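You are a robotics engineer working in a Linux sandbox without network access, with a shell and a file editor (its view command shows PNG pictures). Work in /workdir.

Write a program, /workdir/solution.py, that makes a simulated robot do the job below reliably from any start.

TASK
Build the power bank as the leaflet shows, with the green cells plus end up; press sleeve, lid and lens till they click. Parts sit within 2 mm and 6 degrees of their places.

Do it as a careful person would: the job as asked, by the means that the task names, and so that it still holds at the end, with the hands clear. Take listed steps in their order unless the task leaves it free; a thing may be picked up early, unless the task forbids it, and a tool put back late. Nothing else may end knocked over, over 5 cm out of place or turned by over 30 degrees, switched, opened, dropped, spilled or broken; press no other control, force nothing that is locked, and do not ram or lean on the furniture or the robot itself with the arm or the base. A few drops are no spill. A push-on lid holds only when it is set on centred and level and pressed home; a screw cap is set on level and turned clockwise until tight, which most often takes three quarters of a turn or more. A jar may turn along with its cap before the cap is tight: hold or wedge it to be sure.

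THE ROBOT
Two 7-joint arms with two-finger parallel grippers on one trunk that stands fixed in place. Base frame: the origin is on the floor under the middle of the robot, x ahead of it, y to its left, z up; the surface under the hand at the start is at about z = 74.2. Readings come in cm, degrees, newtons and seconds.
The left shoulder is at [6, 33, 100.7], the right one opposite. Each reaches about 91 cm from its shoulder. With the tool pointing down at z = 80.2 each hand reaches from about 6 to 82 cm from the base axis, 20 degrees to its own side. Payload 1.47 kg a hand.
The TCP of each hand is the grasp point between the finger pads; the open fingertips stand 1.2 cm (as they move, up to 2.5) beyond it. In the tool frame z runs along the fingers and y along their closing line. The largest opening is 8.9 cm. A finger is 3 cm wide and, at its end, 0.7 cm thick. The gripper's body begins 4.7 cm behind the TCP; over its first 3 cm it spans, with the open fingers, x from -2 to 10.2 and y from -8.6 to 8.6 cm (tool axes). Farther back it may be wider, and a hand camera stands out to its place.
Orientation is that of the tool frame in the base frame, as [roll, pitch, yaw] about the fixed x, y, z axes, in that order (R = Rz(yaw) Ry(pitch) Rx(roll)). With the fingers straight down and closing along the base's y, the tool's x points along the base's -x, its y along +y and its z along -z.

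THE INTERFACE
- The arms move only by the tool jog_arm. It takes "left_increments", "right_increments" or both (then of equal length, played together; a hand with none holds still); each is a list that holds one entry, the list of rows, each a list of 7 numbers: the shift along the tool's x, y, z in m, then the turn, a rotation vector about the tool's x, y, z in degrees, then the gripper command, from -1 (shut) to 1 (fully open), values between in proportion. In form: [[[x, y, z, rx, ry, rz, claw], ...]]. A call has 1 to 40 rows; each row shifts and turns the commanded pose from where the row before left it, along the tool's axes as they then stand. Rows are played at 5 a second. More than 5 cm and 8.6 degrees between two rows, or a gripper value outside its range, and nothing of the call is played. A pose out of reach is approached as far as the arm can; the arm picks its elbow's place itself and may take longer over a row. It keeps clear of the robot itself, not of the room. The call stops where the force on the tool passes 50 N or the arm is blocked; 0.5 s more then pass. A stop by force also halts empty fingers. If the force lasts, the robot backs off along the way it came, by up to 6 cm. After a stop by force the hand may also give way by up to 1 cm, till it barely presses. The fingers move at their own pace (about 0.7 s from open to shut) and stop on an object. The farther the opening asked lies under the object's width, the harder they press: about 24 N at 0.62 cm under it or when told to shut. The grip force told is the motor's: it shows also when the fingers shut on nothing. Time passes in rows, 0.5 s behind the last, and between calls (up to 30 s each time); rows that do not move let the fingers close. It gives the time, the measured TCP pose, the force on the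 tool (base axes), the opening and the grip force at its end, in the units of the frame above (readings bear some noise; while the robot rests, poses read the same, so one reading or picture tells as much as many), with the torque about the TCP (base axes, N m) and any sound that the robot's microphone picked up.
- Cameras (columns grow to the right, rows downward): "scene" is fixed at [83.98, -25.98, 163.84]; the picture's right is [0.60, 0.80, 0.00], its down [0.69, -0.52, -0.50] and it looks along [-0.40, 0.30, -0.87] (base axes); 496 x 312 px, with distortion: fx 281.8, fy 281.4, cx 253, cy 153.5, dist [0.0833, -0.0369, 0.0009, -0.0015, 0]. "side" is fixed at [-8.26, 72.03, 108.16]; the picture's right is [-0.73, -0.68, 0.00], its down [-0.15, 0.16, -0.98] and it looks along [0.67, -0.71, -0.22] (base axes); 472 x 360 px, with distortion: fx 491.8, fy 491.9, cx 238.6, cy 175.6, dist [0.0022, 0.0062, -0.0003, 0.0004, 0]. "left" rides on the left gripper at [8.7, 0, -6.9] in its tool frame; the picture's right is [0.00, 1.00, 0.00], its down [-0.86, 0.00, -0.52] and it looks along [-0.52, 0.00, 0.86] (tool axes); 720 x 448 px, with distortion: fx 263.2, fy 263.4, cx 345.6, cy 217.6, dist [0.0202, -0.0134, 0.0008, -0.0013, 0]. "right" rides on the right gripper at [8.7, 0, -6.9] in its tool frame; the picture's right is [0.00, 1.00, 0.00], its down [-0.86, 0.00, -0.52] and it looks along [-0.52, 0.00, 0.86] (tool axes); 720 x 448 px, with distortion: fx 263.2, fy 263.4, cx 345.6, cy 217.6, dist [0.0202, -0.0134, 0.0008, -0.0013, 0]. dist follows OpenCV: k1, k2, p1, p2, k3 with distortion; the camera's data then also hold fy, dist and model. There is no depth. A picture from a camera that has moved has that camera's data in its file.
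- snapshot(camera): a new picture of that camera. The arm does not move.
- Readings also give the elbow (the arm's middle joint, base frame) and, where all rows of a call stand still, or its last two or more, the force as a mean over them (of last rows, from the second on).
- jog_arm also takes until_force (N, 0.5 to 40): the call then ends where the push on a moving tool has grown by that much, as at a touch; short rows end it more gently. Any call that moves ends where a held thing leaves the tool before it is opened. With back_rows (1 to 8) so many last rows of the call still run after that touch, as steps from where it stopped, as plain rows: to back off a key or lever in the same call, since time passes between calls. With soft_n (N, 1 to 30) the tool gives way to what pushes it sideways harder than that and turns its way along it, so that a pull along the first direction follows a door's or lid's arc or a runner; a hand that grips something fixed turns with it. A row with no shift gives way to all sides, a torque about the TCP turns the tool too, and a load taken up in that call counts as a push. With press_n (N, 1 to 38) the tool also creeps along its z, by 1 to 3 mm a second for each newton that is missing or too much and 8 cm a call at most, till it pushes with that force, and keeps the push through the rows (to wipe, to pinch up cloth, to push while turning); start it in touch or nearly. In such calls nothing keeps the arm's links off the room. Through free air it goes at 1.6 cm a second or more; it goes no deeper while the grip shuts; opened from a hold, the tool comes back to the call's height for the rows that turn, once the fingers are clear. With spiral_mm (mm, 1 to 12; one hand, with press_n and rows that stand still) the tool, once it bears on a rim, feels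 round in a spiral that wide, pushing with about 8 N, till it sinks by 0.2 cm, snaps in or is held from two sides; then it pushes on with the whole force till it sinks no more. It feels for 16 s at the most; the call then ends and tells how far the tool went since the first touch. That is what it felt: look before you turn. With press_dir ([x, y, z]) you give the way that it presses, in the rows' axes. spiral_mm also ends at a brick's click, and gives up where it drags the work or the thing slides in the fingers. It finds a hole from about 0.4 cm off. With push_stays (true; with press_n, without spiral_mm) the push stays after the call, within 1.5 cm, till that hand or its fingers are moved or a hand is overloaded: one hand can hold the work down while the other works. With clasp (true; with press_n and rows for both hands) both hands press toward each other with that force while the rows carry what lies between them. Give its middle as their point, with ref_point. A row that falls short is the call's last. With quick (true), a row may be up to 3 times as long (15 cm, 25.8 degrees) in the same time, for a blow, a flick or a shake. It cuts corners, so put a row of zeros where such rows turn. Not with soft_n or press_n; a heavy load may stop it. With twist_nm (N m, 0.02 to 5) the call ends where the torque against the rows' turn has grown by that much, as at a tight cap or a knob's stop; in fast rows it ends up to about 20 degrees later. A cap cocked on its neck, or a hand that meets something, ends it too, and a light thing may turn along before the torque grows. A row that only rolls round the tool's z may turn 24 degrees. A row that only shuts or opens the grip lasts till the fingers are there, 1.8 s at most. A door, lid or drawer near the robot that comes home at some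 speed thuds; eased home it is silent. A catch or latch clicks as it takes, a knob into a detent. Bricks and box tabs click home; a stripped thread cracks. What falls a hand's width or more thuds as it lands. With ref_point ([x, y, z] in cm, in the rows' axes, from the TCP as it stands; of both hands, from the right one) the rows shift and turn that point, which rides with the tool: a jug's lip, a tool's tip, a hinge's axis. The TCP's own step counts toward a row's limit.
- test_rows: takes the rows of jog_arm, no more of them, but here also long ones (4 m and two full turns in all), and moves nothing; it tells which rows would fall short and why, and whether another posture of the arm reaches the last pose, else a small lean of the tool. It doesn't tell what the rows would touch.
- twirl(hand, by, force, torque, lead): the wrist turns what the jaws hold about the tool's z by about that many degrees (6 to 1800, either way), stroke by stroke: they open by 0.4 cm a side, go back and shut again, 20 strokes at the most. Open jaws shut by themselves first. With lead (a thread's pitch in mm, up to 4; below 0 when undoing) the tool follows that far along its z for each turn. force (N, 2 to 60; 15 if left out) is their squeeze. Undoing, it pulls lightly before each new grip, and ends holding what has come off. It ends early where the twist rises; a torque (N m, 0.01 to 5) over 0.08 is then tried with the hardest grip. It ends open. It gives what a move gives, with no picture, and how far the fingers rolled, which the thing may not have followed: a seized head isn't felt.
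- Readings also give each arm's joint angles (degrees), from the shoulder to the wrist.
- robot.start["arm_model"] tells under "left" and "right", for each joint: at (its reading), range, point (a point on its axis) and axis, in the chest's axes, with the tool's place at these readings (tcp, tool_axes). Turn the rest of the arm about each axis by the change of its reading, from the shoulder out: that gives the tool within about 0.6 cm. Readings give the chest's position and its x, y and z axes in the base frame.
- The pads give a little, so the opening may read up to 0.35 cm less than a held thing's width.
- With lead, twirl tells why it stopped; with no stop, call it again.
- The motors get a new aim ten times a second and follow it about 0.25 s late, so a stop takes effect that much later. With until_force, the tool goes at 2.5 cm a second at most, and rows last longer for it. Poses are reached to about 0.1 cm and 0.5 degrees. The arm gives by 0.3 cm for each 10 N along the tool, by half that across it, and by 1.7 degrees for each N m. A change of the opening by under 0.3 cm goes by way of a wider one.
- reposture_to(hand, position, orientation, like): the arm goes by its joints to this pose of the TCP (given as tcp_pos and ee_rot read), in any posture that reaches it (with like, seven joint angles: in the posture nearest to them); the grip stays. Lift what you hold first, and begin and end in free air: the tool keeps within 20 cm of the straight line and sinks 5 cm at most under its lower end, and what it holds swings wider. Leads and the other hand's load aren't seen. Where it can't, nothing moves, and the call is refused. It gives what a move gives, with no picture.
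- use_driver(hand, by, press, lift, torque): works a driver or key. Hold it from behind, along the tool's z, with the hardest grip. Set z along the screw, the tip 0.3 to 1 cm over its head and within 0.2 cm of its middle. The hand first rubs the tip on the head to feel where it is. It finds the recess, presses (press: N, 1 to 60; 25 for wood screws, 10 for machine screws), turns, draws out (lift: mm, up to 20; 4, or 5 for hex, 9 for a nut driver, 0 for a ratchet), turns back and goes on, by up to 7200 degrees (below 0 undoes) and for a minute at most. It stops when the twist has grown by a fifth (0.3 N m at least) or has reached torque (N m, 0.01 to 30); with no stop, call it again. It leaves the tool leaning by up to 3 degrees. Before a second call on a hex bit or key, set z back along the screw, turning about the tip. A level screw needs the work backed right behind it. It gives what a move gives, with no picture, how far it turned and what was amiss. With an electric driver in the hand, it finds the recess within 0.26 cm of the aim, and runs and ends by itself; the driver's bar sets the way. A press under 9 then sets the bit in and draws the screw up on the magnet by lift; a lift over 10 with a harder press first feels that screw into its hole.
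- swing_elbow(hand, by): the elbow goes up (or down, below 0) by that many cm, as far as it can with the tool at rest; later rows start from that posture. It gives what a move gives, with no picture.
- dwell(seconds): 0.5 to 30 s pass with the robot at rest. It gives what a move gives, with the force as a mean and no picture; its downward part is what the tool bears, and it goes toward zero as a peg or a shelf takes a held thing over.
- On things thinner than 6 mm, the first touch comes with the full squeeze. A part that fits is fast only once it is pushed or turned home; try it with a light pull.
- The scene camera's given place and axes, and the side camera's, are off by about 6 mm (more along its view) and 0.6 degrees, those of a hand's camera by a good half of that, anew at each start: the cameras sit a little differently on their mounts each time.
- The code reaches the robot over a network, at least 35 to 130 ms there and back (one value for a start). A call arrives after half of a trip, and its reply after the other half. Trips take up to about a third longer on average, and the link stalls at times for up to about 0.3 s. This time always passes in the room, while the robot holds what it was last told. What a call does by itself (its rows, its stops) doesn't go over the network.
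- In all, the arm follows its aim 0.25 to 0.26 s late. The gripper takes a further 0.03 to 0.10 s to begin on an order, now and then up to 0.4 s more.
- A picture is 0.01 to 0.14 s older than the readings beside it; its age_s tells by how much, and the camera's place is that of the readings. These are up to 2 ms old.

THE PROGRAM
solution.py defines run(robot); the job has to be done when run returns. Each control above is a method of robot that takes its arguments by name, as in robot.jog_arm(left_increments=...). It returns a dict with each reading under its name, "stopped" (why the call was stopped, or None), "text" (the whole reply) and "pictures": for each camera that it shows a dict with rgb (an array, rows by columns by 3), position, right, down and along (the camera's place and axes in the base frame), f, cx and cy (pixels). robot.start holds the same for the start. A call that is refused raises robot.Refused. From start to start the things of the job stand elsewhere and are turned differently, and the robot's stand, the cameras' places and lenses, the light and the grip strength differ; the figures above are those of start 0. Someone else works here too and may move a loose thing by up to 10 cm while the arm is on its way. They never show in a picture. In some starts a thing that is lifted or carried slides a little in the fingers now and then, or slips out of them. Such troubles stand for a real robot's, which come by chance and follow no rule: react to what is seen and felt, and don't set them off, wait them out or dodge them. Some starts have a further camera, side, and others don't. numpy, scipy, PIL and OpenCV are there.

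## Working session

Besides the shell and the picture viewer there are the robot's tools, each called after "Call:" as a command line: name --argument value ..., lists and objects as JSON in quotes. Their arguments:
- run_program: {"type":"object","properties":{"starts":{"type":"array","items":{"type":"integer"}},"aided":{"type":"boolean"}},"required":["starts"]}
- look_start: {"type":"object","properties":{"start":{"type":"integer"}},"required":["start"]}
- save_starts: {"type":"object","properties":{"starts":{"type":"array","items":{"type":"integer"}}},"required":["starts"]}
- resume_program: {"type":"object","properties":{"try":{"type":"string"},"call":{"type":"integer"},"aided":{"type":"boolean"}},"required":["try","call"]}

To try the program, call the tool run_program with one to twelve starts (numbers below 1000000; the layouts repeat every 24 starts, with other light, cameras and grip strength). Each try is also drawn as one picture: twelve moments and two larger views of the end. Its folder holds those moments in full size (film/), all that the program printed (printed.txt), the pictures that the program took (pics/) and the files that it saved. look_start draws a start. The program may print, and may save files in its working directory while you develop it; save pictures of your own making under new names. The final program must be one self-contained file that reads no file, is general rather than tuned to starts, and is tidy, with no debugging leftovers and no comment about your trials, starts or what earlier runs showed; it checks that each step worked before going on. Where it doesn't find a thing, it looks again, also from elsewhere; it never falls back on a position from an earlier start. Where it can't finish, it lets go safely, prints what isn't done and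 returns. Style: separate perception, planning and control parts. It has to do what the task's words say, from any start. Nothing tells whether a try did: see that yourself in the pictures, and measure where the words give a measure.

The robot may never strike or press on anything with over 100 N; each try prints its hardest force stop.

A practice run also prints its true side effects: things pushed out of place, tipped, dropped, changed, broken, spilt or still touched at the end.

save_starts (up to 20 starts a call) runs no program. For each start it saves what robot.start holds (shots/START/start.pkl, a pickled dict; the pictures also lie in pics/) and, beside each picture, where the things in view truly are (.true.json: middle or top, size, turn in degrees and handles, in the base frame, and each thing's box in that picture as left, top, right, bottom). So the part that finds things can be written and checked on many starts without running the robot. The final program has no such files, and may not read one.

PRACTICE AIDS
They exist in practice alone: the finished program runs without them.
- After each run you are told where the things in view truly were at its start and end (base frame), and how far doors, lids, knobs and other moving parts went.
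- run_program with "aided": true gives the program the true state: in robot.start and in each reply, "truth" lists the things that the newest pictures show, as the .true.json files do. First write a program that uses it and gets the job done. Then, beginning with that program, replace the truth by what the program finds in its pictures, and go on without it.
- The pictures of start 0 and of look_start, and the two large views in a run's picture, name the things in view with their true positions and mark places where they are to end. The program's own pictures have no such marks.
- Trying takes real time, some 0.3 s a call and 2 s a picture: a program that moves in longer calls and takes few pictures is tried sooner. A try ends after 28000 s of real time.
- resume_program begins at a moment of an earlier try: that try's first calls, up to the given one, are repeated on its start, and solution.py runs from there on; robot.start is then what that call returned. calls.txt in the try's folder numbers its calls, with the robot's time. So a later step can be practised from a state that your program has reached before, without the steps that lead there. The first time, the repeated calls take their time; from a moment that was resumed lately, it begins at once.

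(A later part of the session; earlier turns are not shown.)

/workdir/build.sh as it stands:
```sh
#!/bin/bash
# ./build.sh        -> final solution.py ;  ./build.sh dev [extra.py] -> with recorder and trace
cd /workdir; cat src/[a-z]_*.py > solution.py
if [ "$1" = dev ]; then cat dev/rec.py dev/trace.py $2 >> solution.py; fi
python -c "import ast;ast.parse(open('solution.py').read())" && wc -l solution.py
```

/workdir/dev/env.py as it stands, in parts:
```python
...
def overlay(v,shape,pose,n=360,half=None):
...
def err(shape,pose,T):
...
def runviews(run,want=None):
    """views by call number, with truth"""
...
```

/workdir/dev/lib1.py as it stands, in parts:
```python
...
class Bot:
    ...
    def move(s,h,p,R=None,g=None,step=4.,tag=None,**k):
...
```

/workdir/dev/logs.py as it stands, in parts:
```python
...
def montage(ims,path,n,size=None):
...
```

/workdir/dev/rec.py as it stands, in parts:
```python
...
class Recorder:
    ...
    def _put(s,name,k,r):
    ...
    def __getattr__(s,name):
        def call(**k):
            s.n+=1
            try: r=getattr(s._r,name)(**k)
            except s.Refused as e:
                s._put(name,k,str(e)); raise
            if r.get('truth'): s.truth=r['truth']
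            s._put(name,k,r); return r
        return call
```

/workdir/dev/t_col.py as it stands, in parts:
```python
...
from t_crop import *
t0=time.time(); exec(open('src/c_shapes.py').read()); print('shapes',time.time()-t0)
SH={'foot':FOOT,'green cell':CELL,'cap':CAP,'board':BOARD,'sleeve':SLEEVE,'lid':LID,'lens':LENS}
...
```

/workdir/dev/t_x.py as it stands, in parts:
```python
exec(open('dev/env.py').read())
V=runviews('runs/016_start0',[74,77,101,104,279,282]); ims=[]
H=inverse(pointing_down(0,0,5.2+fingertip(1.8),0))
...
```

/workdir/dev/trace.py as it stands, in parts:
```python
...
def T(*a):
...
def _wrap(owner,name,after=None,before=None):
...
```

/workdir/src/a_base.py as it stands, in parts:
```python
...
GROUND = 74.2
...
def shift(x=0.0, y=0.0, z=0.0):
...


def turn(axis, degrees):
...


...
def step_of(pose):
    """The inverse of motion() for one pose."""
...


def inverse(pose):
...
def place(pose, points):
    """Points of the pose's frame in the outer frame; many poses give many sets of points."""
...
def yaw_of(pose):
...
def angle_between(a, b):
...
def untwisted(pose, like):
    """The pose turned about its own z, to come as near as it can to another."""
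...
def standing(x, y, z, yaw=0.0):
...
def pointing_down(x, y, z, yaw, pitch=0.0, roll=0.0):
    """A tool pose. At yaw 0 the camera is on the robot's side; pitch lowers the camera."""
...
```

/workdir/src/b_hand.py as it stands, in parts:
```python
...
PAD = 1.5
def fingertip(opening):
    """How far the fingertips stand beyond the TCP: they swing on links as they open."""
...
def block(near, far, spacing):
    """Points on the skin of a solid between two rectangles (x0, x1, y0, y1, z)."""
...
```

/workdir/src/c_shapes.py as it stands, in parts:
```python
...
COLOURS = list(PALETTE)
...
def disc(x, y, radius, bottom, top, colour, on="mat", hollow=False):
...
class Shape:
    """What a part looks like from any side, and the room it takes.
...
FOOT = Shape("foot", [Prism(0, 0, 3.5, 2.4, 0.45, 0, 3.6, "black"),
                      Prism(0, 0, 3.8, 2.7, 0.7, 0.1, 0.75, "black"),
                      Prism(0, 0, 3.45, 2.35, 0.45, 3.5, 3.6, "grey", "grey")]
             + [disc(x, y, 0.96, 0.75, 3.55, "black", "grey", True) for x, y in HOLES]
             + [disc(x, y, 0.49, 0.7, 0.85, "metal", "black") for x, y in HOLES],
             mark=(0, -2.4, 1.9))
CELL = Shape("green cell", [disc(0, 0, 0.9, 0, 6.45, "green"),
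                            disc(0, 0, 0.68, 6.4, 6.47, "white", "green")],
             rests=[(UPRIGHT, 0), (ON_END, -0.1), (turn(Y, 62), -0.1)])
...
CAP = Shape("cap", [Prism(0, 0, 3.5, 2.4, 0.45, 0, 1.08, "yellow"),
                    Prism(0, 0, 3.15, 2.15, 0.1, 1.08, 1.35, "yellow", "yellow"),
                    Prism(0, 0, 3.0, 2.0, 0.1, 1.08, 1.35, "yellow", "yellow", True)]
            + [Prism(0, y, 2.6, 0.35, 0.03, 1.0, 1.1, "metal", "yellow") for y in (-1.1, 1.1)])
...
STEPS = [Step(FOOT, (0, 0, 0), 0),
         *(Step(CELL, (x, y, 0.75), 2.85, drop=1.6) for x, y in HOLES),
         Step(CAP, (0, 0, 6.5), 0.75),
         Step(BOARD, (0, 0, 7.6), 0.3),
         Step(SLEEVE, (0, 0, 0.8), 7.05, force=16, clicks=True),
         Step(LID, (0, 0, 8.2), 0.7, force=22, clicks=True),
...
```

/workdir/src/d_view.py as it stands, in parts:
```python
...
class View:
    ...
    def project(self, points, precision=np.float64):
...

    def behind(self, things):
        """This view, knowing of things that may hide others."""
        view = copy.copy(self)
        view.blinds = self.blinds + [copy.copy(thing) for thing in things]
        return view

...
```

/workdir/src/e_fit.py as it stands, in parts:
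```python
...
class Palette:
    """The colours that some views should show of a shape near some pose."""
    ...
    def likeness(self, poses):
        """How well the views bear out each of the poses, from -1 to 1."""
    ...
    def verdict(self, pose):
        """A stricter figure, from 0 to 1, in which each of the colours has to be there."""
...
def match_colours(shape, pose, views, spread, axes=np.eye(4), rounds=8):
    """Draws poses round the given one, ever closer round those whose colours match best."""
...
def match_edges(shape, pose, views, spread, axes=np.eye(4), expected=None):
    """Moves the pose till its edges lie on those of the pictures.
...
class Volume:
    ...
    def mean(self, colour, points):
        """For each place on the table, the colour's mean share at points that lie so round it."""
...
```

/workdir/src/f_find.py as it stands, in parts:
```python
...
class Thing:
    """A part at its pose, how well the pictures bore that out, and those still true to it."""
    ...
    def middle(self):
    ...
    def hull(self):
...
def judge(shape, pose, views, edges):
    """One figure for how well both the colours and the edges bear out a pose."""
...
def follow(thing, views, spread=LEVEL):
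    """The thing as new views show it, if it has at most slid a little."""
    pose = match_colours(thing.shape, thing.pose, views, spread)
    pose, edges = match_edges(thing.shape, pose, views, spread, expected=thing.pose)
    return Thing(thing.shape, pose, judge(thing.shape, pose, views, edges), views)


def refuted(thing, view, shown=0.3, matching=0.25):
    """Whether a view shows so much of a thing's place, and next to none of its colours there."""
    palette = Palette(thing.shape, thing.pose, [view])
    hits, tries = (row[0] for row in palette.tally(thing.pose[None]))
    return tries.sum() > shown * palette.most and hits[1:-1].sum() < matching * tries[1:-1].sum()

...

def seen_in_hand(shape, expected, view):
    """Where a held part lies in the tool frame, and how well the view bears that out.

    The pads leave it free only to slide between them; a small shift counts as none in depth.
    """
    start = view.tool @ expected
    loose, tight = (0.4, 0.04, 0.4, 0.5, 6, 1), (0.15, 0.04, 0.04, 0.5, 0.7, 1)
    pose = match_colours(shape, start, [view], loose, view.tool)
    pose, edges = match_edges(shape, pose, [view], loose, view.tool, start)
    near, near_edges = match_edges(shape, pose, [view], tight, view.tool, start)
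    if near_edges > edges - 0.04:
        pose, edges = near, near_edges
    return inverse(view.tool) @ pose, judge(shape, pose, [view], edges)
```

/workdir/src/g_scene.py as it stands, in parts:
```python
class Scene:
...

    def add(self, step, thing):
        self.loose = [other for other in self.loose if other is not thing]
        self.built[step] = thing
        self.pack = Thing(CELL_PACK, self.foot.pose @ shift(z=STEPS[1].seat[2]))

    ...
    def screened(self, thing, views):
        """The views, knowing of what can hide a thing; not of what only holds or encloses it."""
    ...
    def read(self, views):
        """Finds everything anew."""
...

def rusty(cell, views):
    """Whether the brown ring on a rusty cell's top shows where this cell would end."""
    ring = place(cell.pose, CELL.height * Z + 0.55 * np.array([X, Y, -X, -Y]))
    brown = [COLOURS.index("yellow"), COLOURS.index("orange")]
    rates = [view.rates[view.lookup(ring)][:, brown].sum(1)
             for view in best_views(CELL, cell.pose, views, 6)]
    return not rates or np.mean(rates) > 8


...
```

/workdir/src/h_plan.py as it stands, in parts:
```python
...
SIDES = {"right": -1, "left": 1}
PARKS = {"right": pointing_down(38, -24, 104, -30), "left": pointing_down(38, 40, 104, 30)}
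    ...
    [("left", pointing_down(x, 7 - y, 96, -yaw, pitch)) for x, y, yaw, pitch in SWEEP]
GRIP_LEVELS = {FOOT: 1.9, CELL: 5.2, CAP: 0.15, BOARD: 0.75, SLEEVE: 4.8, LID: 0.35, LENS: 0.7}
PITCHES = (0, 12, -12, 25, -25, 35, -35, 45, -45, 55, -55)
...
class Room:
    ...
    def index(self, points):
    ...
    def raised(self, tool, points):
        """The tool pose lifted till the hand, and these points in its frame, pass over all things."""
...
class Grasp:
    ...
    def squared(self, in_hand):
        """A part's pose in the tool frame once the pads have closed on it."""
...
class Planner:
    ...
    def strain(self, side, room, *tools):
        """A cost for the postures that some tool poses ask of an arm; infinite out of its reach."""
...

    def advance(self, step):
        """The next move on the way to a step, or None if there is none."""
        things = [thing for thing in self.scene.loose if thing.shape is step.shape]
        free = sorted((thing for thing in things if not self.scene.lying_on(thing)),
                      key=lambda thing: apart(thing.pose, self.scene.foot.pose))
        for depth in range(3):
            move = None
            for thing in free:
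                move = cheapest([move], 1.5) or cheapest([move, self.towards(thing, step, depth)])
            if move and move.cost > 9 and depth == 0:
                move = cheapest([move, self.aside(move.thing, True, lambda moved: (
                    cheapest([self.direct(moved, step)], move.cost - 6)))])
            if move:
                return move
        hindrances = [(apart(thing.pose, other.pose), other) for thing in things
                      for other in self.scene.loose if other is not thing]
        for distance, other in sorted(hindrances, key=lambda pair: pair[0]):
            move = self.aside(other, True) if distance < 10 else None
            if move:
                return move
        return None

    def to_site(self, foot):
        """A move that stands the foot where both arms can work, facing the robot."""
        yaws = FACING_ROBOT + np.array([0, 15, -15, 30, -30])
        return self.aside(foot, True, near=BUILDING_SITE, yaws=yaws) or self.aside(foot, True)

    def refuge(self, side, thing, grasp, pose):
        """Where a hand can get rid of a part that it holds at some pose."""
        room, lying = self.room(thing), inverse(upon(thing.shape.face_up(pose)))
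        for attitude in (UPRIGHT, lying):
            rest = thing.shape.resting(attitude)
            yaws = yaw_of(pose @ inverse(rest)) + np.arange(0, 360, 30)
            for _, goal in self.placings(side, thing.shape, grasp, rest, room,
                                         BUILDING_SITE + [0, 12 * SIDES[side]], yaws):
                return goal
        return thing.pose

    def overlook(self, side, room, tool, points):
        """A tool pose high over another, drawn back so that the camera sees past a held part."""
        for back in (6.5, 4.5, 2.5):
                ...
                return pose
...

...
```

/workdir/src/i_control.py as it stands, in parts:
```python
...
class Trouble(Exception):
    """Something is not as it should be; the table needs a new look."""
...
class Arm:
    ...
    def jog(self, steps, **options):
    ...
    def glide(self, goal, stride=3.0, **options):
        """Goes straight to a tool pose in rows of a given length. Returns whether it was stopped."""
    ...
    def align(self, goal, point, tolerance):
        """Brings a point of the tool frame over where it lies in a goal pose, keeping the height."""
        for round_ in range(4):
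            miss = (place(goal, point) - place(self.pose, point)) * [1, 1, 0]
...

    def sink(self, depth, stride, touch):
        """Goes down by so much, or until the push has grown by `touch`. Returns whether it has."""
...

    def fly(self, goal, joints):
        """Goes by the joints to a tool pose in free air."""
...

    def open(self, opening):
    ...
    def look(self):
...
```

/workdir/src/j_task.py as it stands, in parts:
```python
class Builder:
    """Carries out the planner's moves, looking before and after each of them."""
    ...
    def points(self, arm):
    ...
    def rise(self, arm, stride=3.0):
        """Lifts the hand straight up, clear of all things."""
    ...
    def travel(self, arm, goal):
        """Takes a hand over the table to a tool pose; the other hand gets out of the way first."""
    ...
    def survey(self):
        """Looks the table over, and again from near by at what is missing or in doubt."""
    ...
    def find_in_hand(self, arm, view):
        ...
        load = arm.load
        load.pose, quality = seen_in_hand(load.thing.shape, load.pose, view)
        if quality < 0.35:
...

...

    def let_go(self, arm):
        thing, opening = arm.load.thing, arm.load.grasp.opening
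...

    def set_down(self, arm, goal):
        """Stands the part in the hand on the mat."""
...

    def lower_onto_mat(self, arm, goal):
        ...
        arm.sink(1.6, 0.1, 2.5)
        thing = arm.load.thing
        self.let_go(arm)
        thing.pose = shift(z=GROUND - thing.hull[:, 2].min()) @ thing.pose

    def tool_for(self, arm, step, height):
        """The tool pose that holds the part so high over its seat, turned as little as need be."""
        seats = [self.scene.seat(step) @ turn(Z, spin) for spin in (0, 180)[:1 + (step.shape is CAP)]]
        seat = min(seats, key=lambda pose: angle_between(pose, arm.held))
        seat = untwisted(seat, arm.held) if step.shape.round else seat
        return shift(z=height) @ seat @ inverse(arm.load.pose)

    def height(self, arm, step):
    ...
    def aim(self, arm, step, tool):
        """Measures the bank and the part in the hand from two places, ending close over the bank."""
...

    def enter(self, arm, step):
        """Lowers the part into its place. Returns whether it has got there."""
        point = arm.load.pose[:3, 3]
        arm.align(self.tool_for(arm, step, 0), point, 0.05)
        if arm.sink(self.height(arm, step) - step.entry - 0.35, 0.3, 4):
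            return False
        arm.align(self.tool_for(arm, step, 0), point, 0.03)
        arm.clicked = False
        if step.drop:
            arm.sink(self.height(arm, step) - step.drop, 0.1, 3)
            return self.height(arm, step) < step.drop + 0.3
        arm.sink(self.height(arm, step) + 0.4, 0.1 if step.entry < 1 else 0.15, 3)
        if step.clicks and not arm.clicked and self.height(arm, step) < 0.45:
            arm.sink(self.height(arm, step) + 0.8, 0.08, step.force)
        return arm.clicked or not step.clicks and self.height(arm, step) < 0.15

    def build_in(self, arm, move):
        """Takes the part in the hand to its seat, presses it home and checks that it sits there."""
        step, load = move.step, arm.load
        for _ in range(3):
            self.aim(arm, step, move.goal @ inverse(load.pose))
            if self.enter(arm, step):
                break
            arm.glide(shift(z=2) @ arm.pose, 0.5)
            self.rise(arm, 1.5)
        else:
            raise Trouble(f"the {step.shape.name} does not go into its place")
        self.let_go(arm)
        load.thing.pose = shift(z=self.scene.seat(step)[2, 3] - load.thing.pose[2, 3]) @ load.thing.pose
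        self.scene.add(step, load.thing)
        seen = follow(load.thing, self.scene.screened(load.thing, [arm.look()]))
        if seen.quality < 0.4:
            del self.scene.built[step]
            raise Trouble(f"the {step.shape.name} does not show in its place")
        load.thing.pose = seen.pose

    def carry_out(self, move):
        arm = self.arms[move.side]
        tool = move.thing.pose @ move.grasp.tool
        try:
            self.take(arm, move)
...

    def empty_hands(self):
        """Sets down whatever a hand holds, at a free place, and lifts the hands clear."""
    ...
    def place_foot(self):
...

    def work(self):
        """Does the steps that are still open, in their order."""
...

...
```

```bash
cd /workdir && cat > dev/t_hand.py <<'EOF'
from env import *
ids=[74,77,101,104,125,128,149,152,172,175,191,194]
V=runviews('runs/016_start0',ids)
nom=shift(0,0,fingertip(1.8)+5.2)@np.diag([-1.,1,-1,1])
def shaded(view):
    v=copy.copy(view); y=view.opening/2
    zone=np.zeros(view.clear.shape,np.uint8)
    pts=place(view.tool,block((-PAD,PAD,-y,y,fingertip(view.opening)-0.6),(-PAD,PAD,-y,y,-1),1))
    cv2.fillConvexPoly(zone,cv2.convexHull(np.int32(view.project(pts))),1)
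    v.rates=view.rates.copy(); z=zone>0
    r=v.rates[z]; dark=r[:,[COLOURS.index('black')]]; r[:,1:]=np.maximum(r[:,1:],dark); r[:,1]=np.maximum(r[:,1],r[:,2]); v.rates[z]=r
    return v
ims=[]
for i in ids:
    v=V[i]; out=[]
    for vv in (v,shaded(v)):
        start=v.tool@nom
        loose=(0.4,0.04,0.4,0.5,6,1); tight=(0.15,0.04,0.04,0.3,0.7,0.3)
        pc=match_colours(CELL,start,[vv],loose,v.tool)
        pl,el=match_edges(CELL,pc,[vv],loose,v.tool,start)
        pt,et=match_edges(CELL,start,[vv],tight,v.tool,start)
        P=Palette(CELL,start,[vv])
        f=lambda p:'%s r%.1f v%.2f l%.2f'%(((err(CELL,p,v.truth)[1])@v.tool[:3,:3]).round(2),step_of(inverse(v.tool)@p@inverse(nom))[4],P.verdict(p),P.likeness(p[None])[0])
        print(i,'nom',f(start),'| col',f(pc),'| loose',f(pl),'e%.2f'%el,'| tight',f(pt),'e%.2f'%et)
    ims.append(overlay(v,CELL,start,300))
montage(ims[:8],'/tmp/m.png',4)
EOF
python dev/t_hand.py
```

```text
74 nom [-0.08 -0.01  0.01] r0.0 v0.39 l0.46 | col [ 0.18  0.07 -0.09] r-1.9 v0.47 l0.56 | loose [-0.37  0.01  0.4 ] r0.4 v0.37 l0.44 e0.80 | tight [-0.08 -0.01  0.03] r-0.4 v0.39 l0.46 e0.60
74 nom [-0.08 -0.01  0.01] r0.0 v0.97 l0.90 | col [-0.13  0.05  0.16] r2.9 v1.02 l0.96 | loose [-0.32  0.    0.3 ] r-0.1 v0.95 l0.86 e0.82 | tight [-0.08 -0.01  0.03] r-0.4 v0.95 l0.86 e0.60
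77 nom [-0.05 -0.   -0.02] r-0.0 v0.40 l0.39 | col [ 0.47  0.06 -0.26] r-0.8 v0.53 l0.57 | loose [-0.1   0.05  0.16] r0.4 v0.41 l0.44 e0.87 | tight [ 0.02  0.05 -0.  ] r-0.2 v0.42 l0.45 e0.87
77 nom [-0.05 -0.   -0.02] r-0.0 v0.92 l0.83 | col [0.09 0.05 0.09] r4.7 v1.01 l0.95 | loose [-0.1   0.05  0.17] r0.4 v0.93 l0.83 e0.89 | tight [ 0.02  0.05 -0.  ] r-0.2 v0.93 l0.84 e0.87
101 nom [-0.11  0.03  0.1 ] r0.0 v0.49 l0.51 | col [-0.1   0.03  0.13] r-1.9 v0.53 l0.56 | loose [-0.45 -0.03  0.54] r0.6 v0.49 l0.52 e0.64 | tight [-0.18  0.01  0.1 ] r-0.1 v0.49 l0.53 e0.61
101 nom [-0.11  0.03  0.1 ] r0.0 v0.95 l0.86 | col [-0.3   0.02  0.23] r1.8 v1.02 l0.96 | loose [-0.22  0.01  0.15] r-0.0 v0.99 l0.92 e0.65 | tight [-0.18  0.01  0.1 ] r-0.1 v1.00 l0.93 e0.61
104 nom [-0.03  0.04  0.08] r0.0 v0.41 l0.50 | col [0.   0.04 0.11] r-1.7 v0.50 l0.55 | loose [-0.08  0.01  0.23] r-1.7 v0.43 l0.50 e0.61 | tight [-0.08  0.02  0.08] r-0.1 v0.45 l0.51 e0.74
104 nom [-0.03  0.04  0.08] r0.0 v0.96 l0.88 | col [-0.21  0.03  0.22] r2.2 v1.02 l0.96 | loose [-0.1   0.02  0.1 ] r-0.1 v1.00 l0.93 e0.76 | tight [-0.08  0.02  0.08] r-0.1 v1.01 l0.95 e0.74
125 nom [-0.06 -0.03  0.03] r-0.0 v0.54 l0.52 | col [0.04 0.01 0.22] r-0.0 v0.63 l0.61 | loose [-0.17 -0.01  0.32] r0.4 v0.55 l0.55 e0.71 | tight [ 0.02 -0.    0.04] r-0.4 v0.53 l0.55 e0.75
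125 nom [-0.06 -0.03  0.03] r-0.0 v0.99 l0.92 | col [-0.1  -0.01  0.26] r3.0 v1.02 l0.96 | loose [-0.11 -0.    0.22] r0.2 v1.00 l0.94 e0.76 | tight [ 0.02 -0.    0.04] r-0.4 v1.00 l0.93 e0.75
128 nom [-0.06  0.06 -0.03] r-0.0 v0.47 l0.47 | col [0.12 0.07 0.08] r-1.9 v0.56 l0.56 | loose [-0.    0.03  0.26] r-2.2 v0.48 l0.51 e0.68 | tight [ 0.07  0.05 -0.02] r-0.4 v0.46 l0.52 e0.72
128 nom [-0.06  0.06 -0.03] r-0.0 v0.95 l0.85 | col [-0.07  0.05  0.16] r1.0 v1.02 l0.97 | loose [-0.06  0.04  0.15] r-0.0 v0.99 l0.92 e0.74 | tight [ 0.07  0.05 -0.02] r-0.4 v1.00 l0.93 e0.72
149 nom [0.02 0.04 0.04] r-0.0 v0.47 l0.51 | col [ 0.16  0.09 -0.05] r-2.7 v0.52 l0.57 | loose [-0.2   0.02  0.4 ] r-1.1 v0.46 l0.50 e0.74 | tight [-0.02  0.05  0.05] r-0.3 v0.46 l0.52 e0.59
149 nom [0.02 0.04 0.04] r-0.0 v0.96 l0.87 | col [-0.07  0.04  0.14] r2.7 v1.01 l0.96 | loose [-0.15  0.04  0.2 ] r0.2 v0.99 l0.92 e0.63 | tight [-0.02  0.05  0.05] r-0.3 v0.98 l0.91 e0.59
152 nom [-0.02 -0.    0.04] r0.0 v0.31 l0.40 | col [-0.02 -0.01  0.26] r3.7 v0.33 l0.50 | loose [-0.06 -0.    0.12] r0.5 v0.31 l0.40 e0.73 | tight [-0.02 -0.01  0.05] r-0.1 v0.31 l0.40 e0.78
152 nom [-0.02 -0.    0.04] r0.0 v0.91 l0.81 | col [-0.04 -0.03  0.28] r4.4 v1.00 l0.94 | loose [-0.06 -0.    0.12] r0.5 v0.91 l0.81 e0.73 | tight [-0.02 -0.01  0.05] r-0.1 v0.91 l0.81 e0.78
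172 nom [-0.07 -0.02  0.09] r0.0 v0.40 l0.51 | col [-0.    0.01  0.16] r-1.0 v0.46 l0.55 | loose [-0.47 -0.03  0.63] r0.9 v0.40 l0.48 e0.78 | tight [-0.11  0.    0.09] r-0.3 v0.39 l0.51 e0.61
172 nom [-0.07 -0.02  0.09] r0.0 v0.99 l0.92 | col [-0.1  -0.    0.12] r1.4 v1.02 l0.96 | loose [-0.25 -0.01  0.26] r0.3 v1.02 l0.96 e0.83 | tight [-0.11  0.    0.09] r-0.3 v0.98 l0.90 e0.61
175 nom [-0.05 -0.04  0.02] r0.0 v0.32 l0.28 | col [ 0.34 -0.05  0.39] r2.9 v0.35 l0.40 | loose [ 0.22 -0.02  0.33] r1.1 v0.34 l0.35 e0.52 | tight [ 0.02 -0.01  0.03] r-0.1 v0.33 l0.29 e0.59
175 nom [-0.05 -0.04  0.02] r0.0 v0.79 l0.70 | col [-0.05 -0.02  0.33] r8.5 v0.91 l0.81 | loose [-0.07 -0.03  0.35] r7.2 v0.91 l0.81 e0.50 | tight [ 0.02 -0.01  0.03] r-0.1 v0.78 l0.66 e0.59
191 nom [ 0.1  -0.06  0.07] r0.0 v0.34 l0.51 | col [ 0.25 -0.01 -0.07] r-3.2 v0.37 l0.55 | loose [-0.07 -0.03  0.28] r-2.5 v0.34 l0.49 e0.70 | tight [-0.05 -0.03  0.07] r-0.4 v0.35 l0.51 e0.75
191 nom [ 0.1  -0.06  0.07] r0.0 v0.96 l0.88 | col [-0.06 -0.05  0.15] r1.6 v1.02 l0.97 | loose [-0.12 -0.03  0.15] r-0.2 v0.99 l0.92 e0.79 | tight [-0.05 -0.03  0.07] r-0.4 v0.99 l0.92 e0.75
194 nom [ 0.05 -0.04  0.09] r0.0 v0.43 l0.36 | col [0.31 0.   0.02] r3.0 v0.51 l0.46 | loose [ 0.09 -0.01  0.37] r6.5 v0.50 l0.43 e0.60 | tight [-0.06  0.01  0.09] r-0.1 v0.40 l0.34 e0.69
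194 nom [ 0.05 -0.04  0.09] r0.0 v0.82 l0.68 | col [ 0.01 -0.03  0.29] r6.2 v0.93 l0.84 | loose [ 0.14 -0.01  0.  ] r1.9 v0.89 l0.79 e0.70 | tight [-0.06  0.01  0.09] r-0.1 v0.82 l0.72 e0.69
```

View /tmp/m.png

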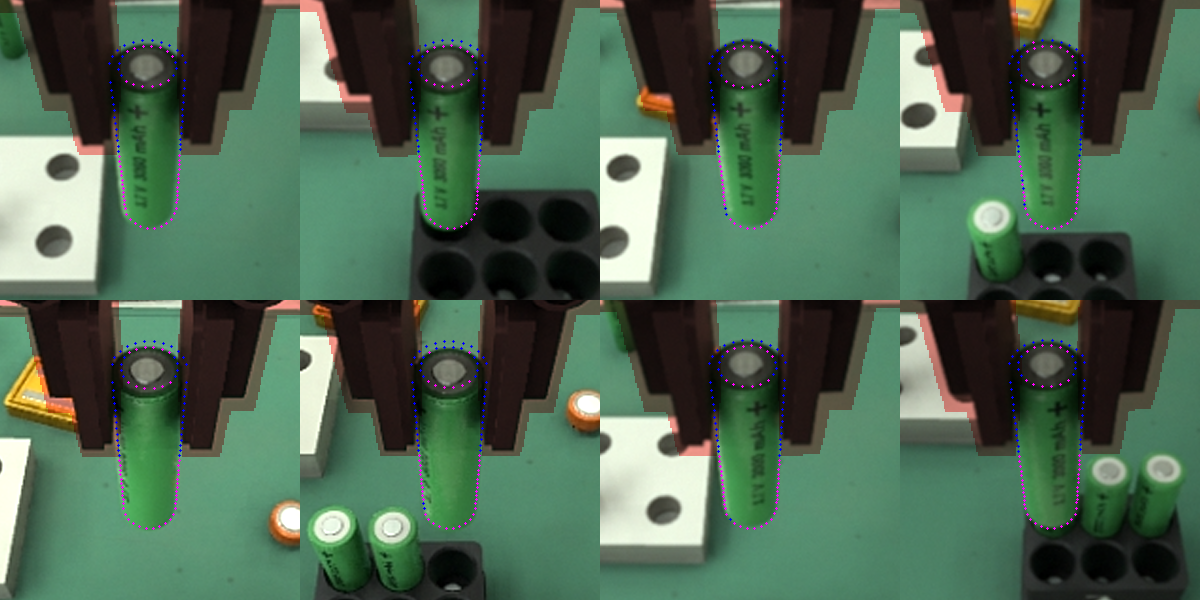

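```bash
cd /workdir && cat > dev/t_hand2.py <<'EOF'
exec(open('dev/t_hand.py').read().split('ims=[]')[0])
for top,wt,wr in ((6.45,6.47,.68),(6.38,6.47,.68),(6.3,6.47,.68),(6.33,6.42,.66)):
    C=Shape("green cell",[disc(0,0,0.9,0,top,"green"),disc(0,0,wr,6.25,wt,"white","green")])
    E=[];Q=[]
    for i in ids:
        v=V[i]; vv=shaded(v); start=v.tool@nom
        loose=(0.4,0.04,0.4,0.5,6,1); tight=(0.15,0.04,0.04,0.3,0.7,0.3)
        pc=match_colours(C,start,[vv],loose,v.tool)
        pl,el=match_edges(C,pc,[vv],loose,v.tool,start)
        pt,et=match_edges(C,start,[vv],tight,v.tool,start)
        f=lambda p:(err(CELL,p,v.truth)[1])@v.tool[:3,:3]
        E.append(np.r_[f(pl),f(pt)]); Q.append((judge(C,pl,[vv],el),judge(C,pt,[vv],et)))
    print(top,wt,np.mean(E,0),np.std(E,0)); print(np.transpose(Q))
EOF
python dev/t_hand2.py
```

```text
6.45 6.47 [-0.12  0.01  0.18 -0.04  0.01  0.05] [0.11 0.02 0.09 0.07 0.02 0.04]
[[0.88 0.91 0.8  0.87 0.88 0.86 0.79 0.81 0.92 0.67 0.89 0.79]
 [0.76 0.9  0.78 0.86 0.87 0.85 0.76 0.84 0.77 0.68 0.86 0.75]]
6.38 6.47 [-0.14  0.01  0.21 -0.04  0.01  0.05] [0.09 0.02 0.08 0.07 0.02 0.04]
[[0.89 0.92 0.8  0.86 0.89 0.87 0.79 0.76 0.91 0.64 0.89 0.75]
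 [0.76 0.92 0.77 0.86 0.86 0.85 0.76 0.81 0.78 0.65 0.86 0.77]]
6.3 6.47 [-0.16  0.    0.24 -0.04  0.01  0.05] [0.11 0.03 0.09 0.07 0.02 0.04]
[[0.87 0.9  0.77 0.85 0.86 0.85 0.84 0.76 0.89 0.63 0.87 0.72]
 [0.75 0.91 0.76 0.85 0.84 0.83 0.75 0.8  0.76 0.65 0.85 0.75]]
6.33 6.42 [-0.08  0.01  0.08 -0.06  0.01  0.04] [0.08 0.03 0.1  0.07 0.02 0.04]
[[0.83 0.9  0.81 0.87 0.87 0.84 0.79 0.76 0.88 0.64 0.86 0.78]
 [0.79 0.91 0.79 0.85 0.87 0.85 0.78 0.81 0.8  0.69 0.86 0.78]]
```

```bash
cd /workdir && python - <<'EOF'
import re
def sub(f,a,b):
    s=open(f).read(); assert s.count(a)==1,(f,a,s.count(a)); open(f,'w').write(s.replace(a,b))
sub('src/c_shapes.py','''[disc(0, 0, 0.9, 0, 6.45, "green"),
                            disc(0, 0, 0.68, 6.4, 6.47, "white", "green")]''','''[disc(0, 0, 0.9, 0, 6.4, "green"),
                            disc(0, 0, 0.66, 6.33, 6.44, "white", "green")]''')
sub('src/h_plan.py','BOARD: 0.75','BOARD: 0.9')
sub('src/d_view.py','''    def behind(self, things):''','''    def shaded(self):
        """This view, allowing that whatever lies deep between the fingers may look dark."""
        side, view = self.opening / 2, copy.copy(self)
        gap = block((-PAD, PAD, -side, side, fingertip(self.opening) - 0.6),
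                    (-PAD, PAD, -side, side, -1), 1)
        zone = np.zeros_like(self.clear)
        cv2.fillConvexPoly(zone, cv2.convexHull(np.int32(self.project(place(self.tool, gap)))), 1)
        rates, view.rates = self.rates[zone > 0], self.rates.copy()
        white, metal, black = (COLOURS.index(colour) for colour in ("white", "metal", "black"))
        rates[:, white] = rates[:, metal]
        view.rates[zone > 0, 1:] = np.maximum(rates[:, 1:], rates[:, [black]])
        return view

    def behind(self, things):''')
sub('src/f_find.py','''    pose, edges = match_edges(thing.shape, pose, views, spread, expected=thing.pose)
    return Thing(thing.shape, pose, judge(thing.shape, pose, views, edges), views)
''','''    pose, edges = match_edges(thing.shape, pose, views, spread, expected=thing.pose)
    return Thing(thing.shape, slid(thing, pose), judge(thing.shape, pose, views, edges), views)


def slid(thing, pose):
    """The thing's own pose, shifted and turned on the level till its top agrees with another."""
    top, change = np.r_[thing.middle[:2], thing.hull[:, 2].max()], pose @ inverse(thing.pose)
    return standing(*place(change, top)[:2], 0, yaw_of(change)) @ shift(*-top[:2]) @ thing.pose
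''')
s=open('src/f_find.py').read()
s=s[:s.index('def seen_in_hand')]+'''def seen_in_hand(shape, expected, view):
    """Where a held part lies in the tool frame, and how well the view bears that out.

    The pads leave it free only to slide between them, and it is not taken to have slid far
    unless that fits the view clearly better.
    """
    start, views, fits = view.tool @ expected, [view.shaded()], []
    loose, tight = (0.5, 0.04, 0.5, 0.2, 8, 0.2), (0.12, 0.04, 0.04, 0.2, 0.6, 0.2)
    rough = match_colours(shape, start, views, loose, view.tool)
    for pose, spread, doubt in ((start, tight, 0), (rough, tight, 0.02), (rough, loose, 0.1)):
        pose, edges = match_edges(shape, pose, views, spread, view.tool, start)
        fits.append((judge(shape, pose, views, edges) - doubt, inverse(view.tool) @ pose))
    return max(fits, key=lambda found: found[0])[::-1]
'''
open('src/f_find.py','w').write(s)

sub('src/g_scene.py','''    def add(self, step, thing):''','''    def in_place(self, step):
        """A loose part that already lies in a step's place, if there is one."""
        seat = self.seat(step)
        for thing in self.loose:
            x, y, z = place(inverse(seat), thing.pose[:3, 3])
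            askew = min(angle_between(pose, thing.pose) for pose in fitting(step.shape, seat, thing.pose))
            if thing.shape is step.shape and np.hypot(x, y) < 0.3 and askew < 6 and \\
                    z < (0.45 if step.clicks or step.drop else 0.15):
                return thing
        return None

    def add(self, step, thing):''')
sub('src/g_scene.py','''def rusty(cell, views):''','''def fitting(shape, seat, pose):
    """The poses in which a part may lie in its seat; of a round one, that nearest to a pose."""
    if shape.round:
        return [untwisted(seat, pose)]
    return [seat, seat @ turn(Z, 180)] if shape is CAP else [seat]


def rusty(cell, views):''')

sub('src/i_control.py','''        for round_ in range(4):''','''        for round_ in range(3):''')
sub('src/i_control.py','''    def fly(self, goal, joints):''','''    def feel(self, force):
        """Feels round on a rim till the part in the hand sinks in, and pushes it on."""
        self.jog(np.zeros((3, 6)), press_n=force, spiral_mm=3)

    def fly(self, goal, joints):''')

sub('src/h_plan.py','''    def overlook(self''','''    def pressing(self, step, opening):
        """The arm and the tool pose with which open fingertips bear on a part in its seat."""
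        top, room = self.scene.seat(step) @ shift(z=step.shape.height), self.room()
        tools = [top @ pointing_down(0, 0, fingertip(opening), spin) for spin in (90, -90, 0, 180)]
        options = [(self.strain(side, room, tool, shift(z=4) @ tool), side, tool)
                   for tool in tools[2 * (not step.shape.round):] for side in SIDES]
        return min(options, key=lambda option: option[0])[1:]

    def overlook(self''')

s=open('src/j_task.py').read()
a=s.index('    def let_go(self, arm):'); b=s.index('    def set_down(')
s=s[:a]+'''    def let_go(self, arm, rest):
        """Leaves the part where it is, taking it to settle at the height and tilt of a rest."""
        thing, opening = arm.load.thing, arm.load.grasp.opening
        thing.pose, thing.views = slid(Thing(thing.shape, rest), arm.held), []
        arm.open(opening)
        self.rise(arm, 1.5)

'''+s[b:]
s=s.replace('''        thing = arm.load.thing
        self.let_go(arm)
        thing.pose = shift(z=GROUND - thing.hull[:, 2].min()) @ thing.pose
''','''        self.let_go(arm, goal)
''')
s=s.replace('''        seats = [self.scene.seat(step) @ turn(Z, spin) for spin in (0, 180)[:1 + (step.shape is CAP)]]
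        seat = min(seats, key=lambda pose: angle_between(pose, arm.held))
        seat = untwisted(seat, arm.held) if step.shape.round else seat
''','''        seat = min(fitting(step.shape, self.scene.seat(step), arm.held),
                   key=lambda pose: angle_between(pose, arm.held))
''')
s=s.replace('''seen_in_hand(load.thing.shape, load.pose, view)''','''seen_in_hand(load.thing.shape, load.grasp.squared(load.pose), view)''')
a=s.index('    def enter(self'); b=s.index('    def carry_out(')
s=s[:a]+'''    def enter(self, arm, step):
        """Lowers the part into its place, feeling past any rim. Returns whether it got there."""
        point, arm.clicked = arm.load.pose[:3, 3], False
        arm.align(self.tool_for(arm, step, 0), point, 0.1)
        if arm.sink(self.height(arm, step) - step.entry - 0.35, 0.3, 4):
            return False
        arm.align(self.tool_for(arm, step, 0), point, 0.05)
        arm.sink(self.height(arm, step) - (step.drop or -0.4), 0.1 if step.entry < 3 else 0.15, 3)
        enough = step.drop + 0.3 if step.drop else 0.15
        for _ in range(2):
            if not arm.clicked and self.height(arm, step) > enough:
                arm.feel(step.force)
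        if step.clicks and not arm.clicked and self.height(arm, step) < 0.3:
            arm.sink(self.height(arm, step) + 0.8, 0.08, step.force)
        return arm.clicked or self.height(arm, step) < (0.3 if step.clicks else enough)

    def build_in(self, arm, move):
        """Takes the part in the hand to its seat, presses it home and checks that it sits there."""
        step, load = move.step, arm.load
        for _ in range(3):
            self.aim(arm, step, move.goal @ inverse(load.pose))
            if self.enter(arm, step):
                break
            arm.glide(shift(z=2) @ arm.pose, 0.5)
            self.rise(arm, 1.5)
        else:
            raise Trouble(f"the {step.shape.name} does not go into its place")
        self.let_go(arm, self.scene.seat(step))
        seen = follow(load.thing, self.scene.screened(load.thing, [arm.look()]))
        if seen.quality < 0.4:
            raise Trouble(f"the {step.shape.name} does not show in its place")
        load.thing.pose = seen.pose
        self.secure(step, load.thing, arm.clicked)

    def secure(self, step, thing, clicked=False):
        """Counts a part in its place as built in; if it has yet to click, it is pressed first."""
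        if step.clicks and not clicked:
            opening = 2 * step.shape.half[1] - 0.8
            side, tool = self.planner.pressing(step, opening)
            arm = self.arms[side]
            self.rise(arm)
            arm.open(opening)
            self.travel(arm, self.room(arm).raised(tool, self.points(arm)))
            arm.clicked = False
            arm.sink(arm.pose[2, 3] - tool[2, 3] + 0.5, 0.25, 3)
            arm.sink(1.5, 0.08, step.force + 8)
            home = arm.clicked or abs(arm.pose[2, 3] - tool[2, 3]) < 0.2
            self.rise(arm, 1.5)
            if not home:
                raise Trouble(f"the {step.shape.name} does not click home")
        thing.pose = slid(Thing(step.shape, self.scene.seat(step)), thing.pose)
        self.scene.add(step, thing)

'''+s[b:]
a=s.index('    def work(self'); 
s=s[:a]+'''    def advance(self, step):
        """Does the next thing that a step needs."""
        if not any(thing.shape is step.shape for thing in self.scene.loose):
            raise Trouble(f"the {step.shape.name} is not to be found")
        if step.shape is FOOT:
            self.place_foot()
        elif thing := self.scene.in_place(step):
            self.secure(step, thing)
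        elif move := self.planner.advance(step):
            self.carry_out(move)
        else:
            raise Trouble(f"there is no way to take the {step.shape.name}")

    def work(self):
        """Does the steps that are still open, in their order."""
        for step in STEPS:
            for _ in range(6):
                if step not in self.scene.built:
                    self.advance(step)
            if step not in self.scene.built:
                raise Trouble(f"the {step.shape.name} was moved about in vain")

    def withdraw(self):
        """Empties the hands and takes them away from the work."""
        for _ in range(3):
            try:
                self.empty_hands()
                for side, arm in self.arms.items():
                    self.fly(arm, PARKS[side])
                return
            except Trouble as trouble:
                print(f"While withdrawing: {trouble}.")

    def build(self):
        """Works till the bank is built, starting from a new survey after each trouble."""
        fruitless, most = 0, 0
        while fruitless < 5:
            try:
                self.empty_hands()
                self.survey()
                self.work()
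                break
            except Trouble as trouble:
                print(f"Looking again, as {trouble}.")
            fruitless = 1 if len(self.scene.built) > most else fruitless + 1
            most = max(most, len(self.scene.built))
        self.withdraw()
        left = [step.shape.name for step in STEPS if step not in self.scene.built]
        print("Not built in: " + ", ".join(left) + "." if left else "The power bank is built.")


def run(robot):
    Builder(robot).build()
'''
open('src/j_task.py','w').write(s)
sub('dev/trace.py','''_wrap(Builder,'enter\'''','''_wrap(Arm,'feel',before=lambda s,*a:setattr(s,'_z',s.pose.copy()),after=lambda r,s,f:T('  FEEL went',(s.pose-s._z)[:3,3],'F',s.force,'click' if s.clicked else '',[l[:110] for l in _R[0].last['text'].split('\\n') if l.startswith('stopped')]))
_wrap(Planner,'pressing',after=lambda r,s,st,o:T('PRESS',st.shape.name))
_wrap(Builder,'enter\'''')
sub('dev/rec.py',"            s._put(name,k,r); return r","            s._put(name,k,r); s.last=r; return r")
EOF
./build.sh dev; cat > dev/sum.sh <<'EOF'
#!/bin/bash
# short account of runs
for r in "$@"; do echo "== $r"; grep -E "TROUBLE|READ|FEEL|PRESS|ENTER False|END| ~ " $r/trace.txt | cut -c1-170; done
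EOF
chmod +x dev/sum.sh
```

```text
2200 solution.py
```

Call:
run_program --starts '[1,2,3,4]' --aided true

```text
start 1: the program ran to its end; ended at 496 s after 313 calls; force stops 0; side effects: none; picture: runs/018_start1/film.png
truly, at the start (base frame, cm): power bank foot middle [57.7, -8.2, 76.0], turned -61.0 degrees; green cell middle [40.0, 19.7, 77.4], turned -91.0 degrees; green cell middle [46.4, 9.8, 77.4], turned 91.0 degrees; green cell middle [48.4, -20.2, 77.4], turned -118.0 degrees; green cell middle [73.7, 21.5, 77.4], turned -7.0 degrees; green cell middle [66.7, 11.5, 77.4], turned -27.0 degrees; green cell middle [47.5, -1.0, 77.4], turned 54.0 degrees; yellow contact cap middle [64.8, -36.1, 74.9], turned -2.0 degrees; green charger board middle [66.6, -11.8, 74.8], turned 95.0 degrees; blue sleeve middle [60.9, -21.9, 78.0], turned 173.0 degrees; white top lid middle [67.0, 3.3, 74.7], turned -84.0 degrees; orange torch lens middle [39.8, -25.8, 74.9], turned 49.0 degrees; rusty cell middle [54.1, 13.1, 77.9], turned -90.0 degrees; parts stand middle [48.5, -30.0, 74.8], turned -90.0 degrees; rusty cell middle [58.9, 17.9, 77.9], turned -90.0 degrees; cell rack middle [56.5, 15.5, 75.3], turned -90.0 degrees
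truly, at the end (base frame, cm): power bank foot middle [54.6, -8.9, 76.0], turned -90.0 degrees; green cell middle [53.5, -8.9, 78.2], turned -101.0 degrees; green cell middle [55.8, -11.1, 78.2], turned -121.0 degrees; green cell middle [55.7, -8.9, 78.2], turned 48.0 degrees; green cell middle [53.5, -11.1, 78.2], turned 135.0 degrees; green cell middle [53.5, -6.7, 78.2], turned 130.0 degrees; green cell middle [55.7, -6.7, 78.2], turned -164.0 degrees; yellow contact cap middle [54.6, -8.9, 81.4], turned -90.0 degrees; green charger board middle [54.7, -8.9, 82.4], turned -90.0 degrees; blue sleeve middle [54.6, -8.9, 78.9], turned -90.0 degrees; white top lid middle [54.6, -8.9, 82.9], turned -90.0 degrees; orange torch lens middle [55.4, -8.9, 83.6], turned -157.0 degrees; parts stand middle [48.5, -30.0, 74.8], turned -90.0 degrees; cross screwdriver middle [54.5, 35.0, 75.5], turned 0.0 degrees; blue face plate middle [54.5, 47.0, 74.6], turned 0.0 degrees; rusty cell middle [58.9, 17.9, 77.9], turned -90.0 degrees
The power bank is built.

start 2: the program ran to its end; ended at 827 s after 419 calls; force stops 0; side effects: pb cell is still touched; picture: runs/018_start2/film.png
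truly, at the start (base frame, cm): power bank foot middle [43.5, -0.6, 76.0], turned 95.0 degrees; green cell middle [41.3, 16.5, 77.4], turned -54.0 degrees; green cell middle [48.9, 18.8, 77.9], turned -86.0 degrees; green cell middle [48.8, -21.5, 77.4], turned 109.0 degrees; green cell middle [75.6, 16.1, 74.9], turned 102.0 degrees; green cell middle [59.6, 18.0, 77.4], turned 179.0 degrees; green cell middle [68.1, -6.3, 77.4], turned -88.0 degrees; yellow contact cap middle [37.9, -16.7, 74.9], turned -100.0 degrees; green charger board middle [61.3, -15.3, 74.8], turned 71.0 degrees; blue sleeve middle [58.2, -0.2, 78.0], turned 46.0 degrees; white top lid middle [35.3, -28.7, 74.7], turned 78.0 degrees; orange torch lens middle [64.3, -32.2, 74.9], turned -63.0 degrees; parts stand middle [43.5, -30.0, 74.8], turned -90.0 degrees; rusty cell middle [49.2, 14.0, 77.9], turned -86.0 degrees; rusty cell middle [53.7, 19.1, 77.9], turned -86.0 degrees; cell rack middle [51.4, 16.6, 75.3], turned -86.0 degrees
truly, at the end (base frame, cm): power bank foot middle [44.1, -2.8, 76.0], turned -84.0 degrees; green cell middle [45.1, -2.6, 78.2], turned 88.0 degrees; green cell middle [45.3, -4.8, 78.2], turned -130.0 degrees; green cell middle [44.9, -0.5, 78.2], turned -64.0 degrees; green cell middle [75.6, 16.1, 74.9], turned 102.0 degrees; green cell middle [42.7, -0.8, 78.2], turned -44.0 degrees; green cell middle [50.1, -13.1, 85.8], turned -65.0 degrees; yellow contact cap middle [37.9, -16.7, 74.9], turned -100.0 degrees; green charger board middle [61.3, -15.3, 74.8], turned 71.0 degrees; blue sleeve middle [58.2, -0.2, 78.0], turned 46.0 degrees; white top lid middle [35.3, -28.7, 74.7], turned 78.0 degrees; orange torch lens middle [64.3, -32.2, 74.9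], turned -63.0 degrees; parts stand middle [43.5, -30.0, 74.8], turned -90.0 degrees; rusty cell middle [49.2, 14.0, 77.9], turned -86.0 degrees; cross screwdriver middle [49.5, 35.0, 75.5], turned 0.0 degrees; blue face plate middle [49.5, 47.0, 74.6], turned 0.0 degrees
Looking again, as the foot has left the fingers.
Looking again, as the foot has left the fingers.
Looking again, as the green cell has left the fingers.
Looking again, as reposture_to was refused: it found no way there; nothing moved.
Looking again, as reposture_to was refused: it found no way there; nothing moved.
Looking again, as reposture_to was refused: it found no way there; nothing moved.
Looking again, as reposture_to was refused: it found no way there; nothing moved.
Looking again, as reposture_to was refused: it found no way there; nothing moved.
While withdrawing: reposture_to was refused: it found no way there; nothing moved.
While withdrawing: reposture_to was refused: it found no way there; nothing moved.
While withdrawing: reposture_to was refused: it found no way there; nothing moved.
Not built in: green cell, green cell, cap, board, sleeve, lid, lens.

start 3: the program ran to its end; ended at 755 s after 412 calls; force stops 0; side effects: none; picture: runs/018_start3/film.png
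truly, at the start (base frame, cm): power bank foot middle [63.4, 8.5, 76.0], turned -164.0 degrees; green cell middle [61.6, 40.1, 74.9], turned 110.0 degrees; green cell middle [50.8, 29.5, 77.4], turned 142.0 degrees; green cell middle [63.4, -9.4, 77.4], turned 102.0 degrees; green cell middle [70.7, 34.5, 77.4], turned -23.0 degrees; green cell middle [78.1, 14.5, 77.4], turned -124.0 degrees; green cell middle [75.3, -5.0, 77.4], turned -71.0 degrees; yellow contact cap middle [49.2, 3.0, 74.9], turned -58.0 degrees; green charger board middle [49.1, 15.3, 74.8], turned 143.0 degrees; blue sleeve middle [67.4, -3.1, 78.0], turned 2.0 degrees; white top lid middle [75.2, -12.1, 74.7], turned -78.0 degrees; orange torch lens middle [51.1, 23.4, 74.9], turned 14.0 degrees; rusty cell middle [59.1, 23.1, 77.9], turned -90.0 degrees; parts stand middle [53.5, -20.0, 74.8], turned -90.0 degrees; rusty cell middle [63.9, 27.9, 77.9], turned -90.0 degrees; cell rack middle [61.5, 25.5, 75.3], turned -90.0 degrees
truly, at the end (base frame, cm): power bank foot middle [54.5, -7.1, 76.0], turned -92.0 degrees; green cell middle [53.3, -9.3, 78.2], turned -107.0 degrees; green cell middle [55.6, -7.2, 78.2], turned -75.0 degrees; green cell middle [55.7, -5.0, 78.2], turned -168.0 degrees; green cell middle [55.6, -9.4, 78.2], turned 140.0 degrees; green cell middle [53.5, -4.9, 78.2], turned 25.0 degrees; green cell middle [53.4, -7.1, 78.2], turned 72.0 degrees; yellow contact cap middle [54.5, -7.1, 81.4], turned 88.0 degrees; green charger board middle [54.5, -7.1, 82.4], turned -92.0 degrees; blue sleeve middle [54.5, -7.1, 78.9], turned -92.0 degrees; white top lid middle [54.5, -7.1, 82.9], turned -93.0 degrees; orange torch lens middle [55.3, -7.2, 83.6], turned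 -14.0 degrees; parts stand middle [53.5, -20.0, 74.8], turned -90.0 degrees; cross screwdriver middle [59.5, 45.0, 75.5], turned 1.0 degrees; rusty cell middle [59.1, 23.1, 77.9], turned -90.0 degrees; rusty cell middle [63.9, 27.9, 77.9], turned -90.0 degrees
The power bank is built.

start 4: the program ran to its end; ended at 1119 s after 595 calls; force stops 0; side effects: none; picture: runs/018_start4/film.png
truly, at the start (base frame, cm): power bank foot middle [65.6, 14.8, 76.0], turned 53.0 degrees; green cell middle [37.4, 27.7, 77.4], turned 113.0 degrees; green cell middle [45.0, 41.8, 76.4], turned 74.0 degrees; green cell middle [49.1, 10.3, 77.4], turned 146.0 degrees; green cell middle [62.4, 36.7, 77.4], turned 152.0 degrees; green cell middle [58.4, 22.5, 77.4], turned -156.0 degrees; green cell middle [59.5, 3.7, 77.4], turned 100.0 degrees; yellow contact cap middle [48.9, -1.0, 74.9], turned 148.0 degrees; green charger board middle [55.1, -22.2, 74.8], turned -7.0 degrees; blue sleeve middle [61.7, -7.9, 78.0], turned -107.0 degrees; white top lid middle [34.4, -19.5, 74.7], turned -51.0 degrees; orange torch lens middle [63.8, 6.7, 74.9], turned 90.0 degrees; parts stand middle [43.5, -20.0, 74.8], turned -90.0 degrees; rusty cell middle [49.1, 23.1, 77.9], turned -90.0 degrees; rusty cell middle [53.9, 27.9, 77.9], turned -90.0 degrees; cell rack middle [51.5, 25.5, 75.3], turned -90.0 degrees
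truly, at the end (base frame, cm): power bank foot middle [38.4, 9.1, 76.0], turned -92.0 degrees; green cell middle [39.5, 9.0, 78.2], turned -151.0 degrees; green cell middle [37.2, 6.9, 78.2], turned 137.0 degrees; green cell middle [39.6, 11.2, 78.2], turned -64.0 degrees; green cell middle [37.3, 9.1, 78.2], turned -11.0 degrees; green cell middle [37.4, 11.3, 78.2], turned -15.0 degrees; green cell middle [39.4, 6.8, 78.2], turned -111.0 degrees; yellow contact cap middle [38.4, 9.1, 81.4], turned -93.0 degrees; green charger board middle [38.5, 9.0, 82.4], turned -93.0 degrees; blue sleeve middle [38.4, 9.1, 78.9], turned -92.0 degrees; white top lid middle [38.4, 9.1, 82.9], turned -93.0 degrees; orange torch lens middle [39.2, 9.0, 83.6], turned -102.0 degrees; parts stand middle [43.5, -20.0, 74.8], turned -90.0 degrees; cross screwdriver middle [49.5, 45.0, 75.5], turned 0.0 degrees; rusty cell middle [53.9, 27.9, 77.9], turned -90.0 degrees; rusty cell middle [49.1, 23.1, 77.9], turned -90.0 degrees
Looking again, as the foot has left the fingers.
Looking again, as the foot has left the fingers.
Looking again, as the green cell has left the fingers.
Looking again, as the green cell has left the fingers.
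The power bank is built.
```

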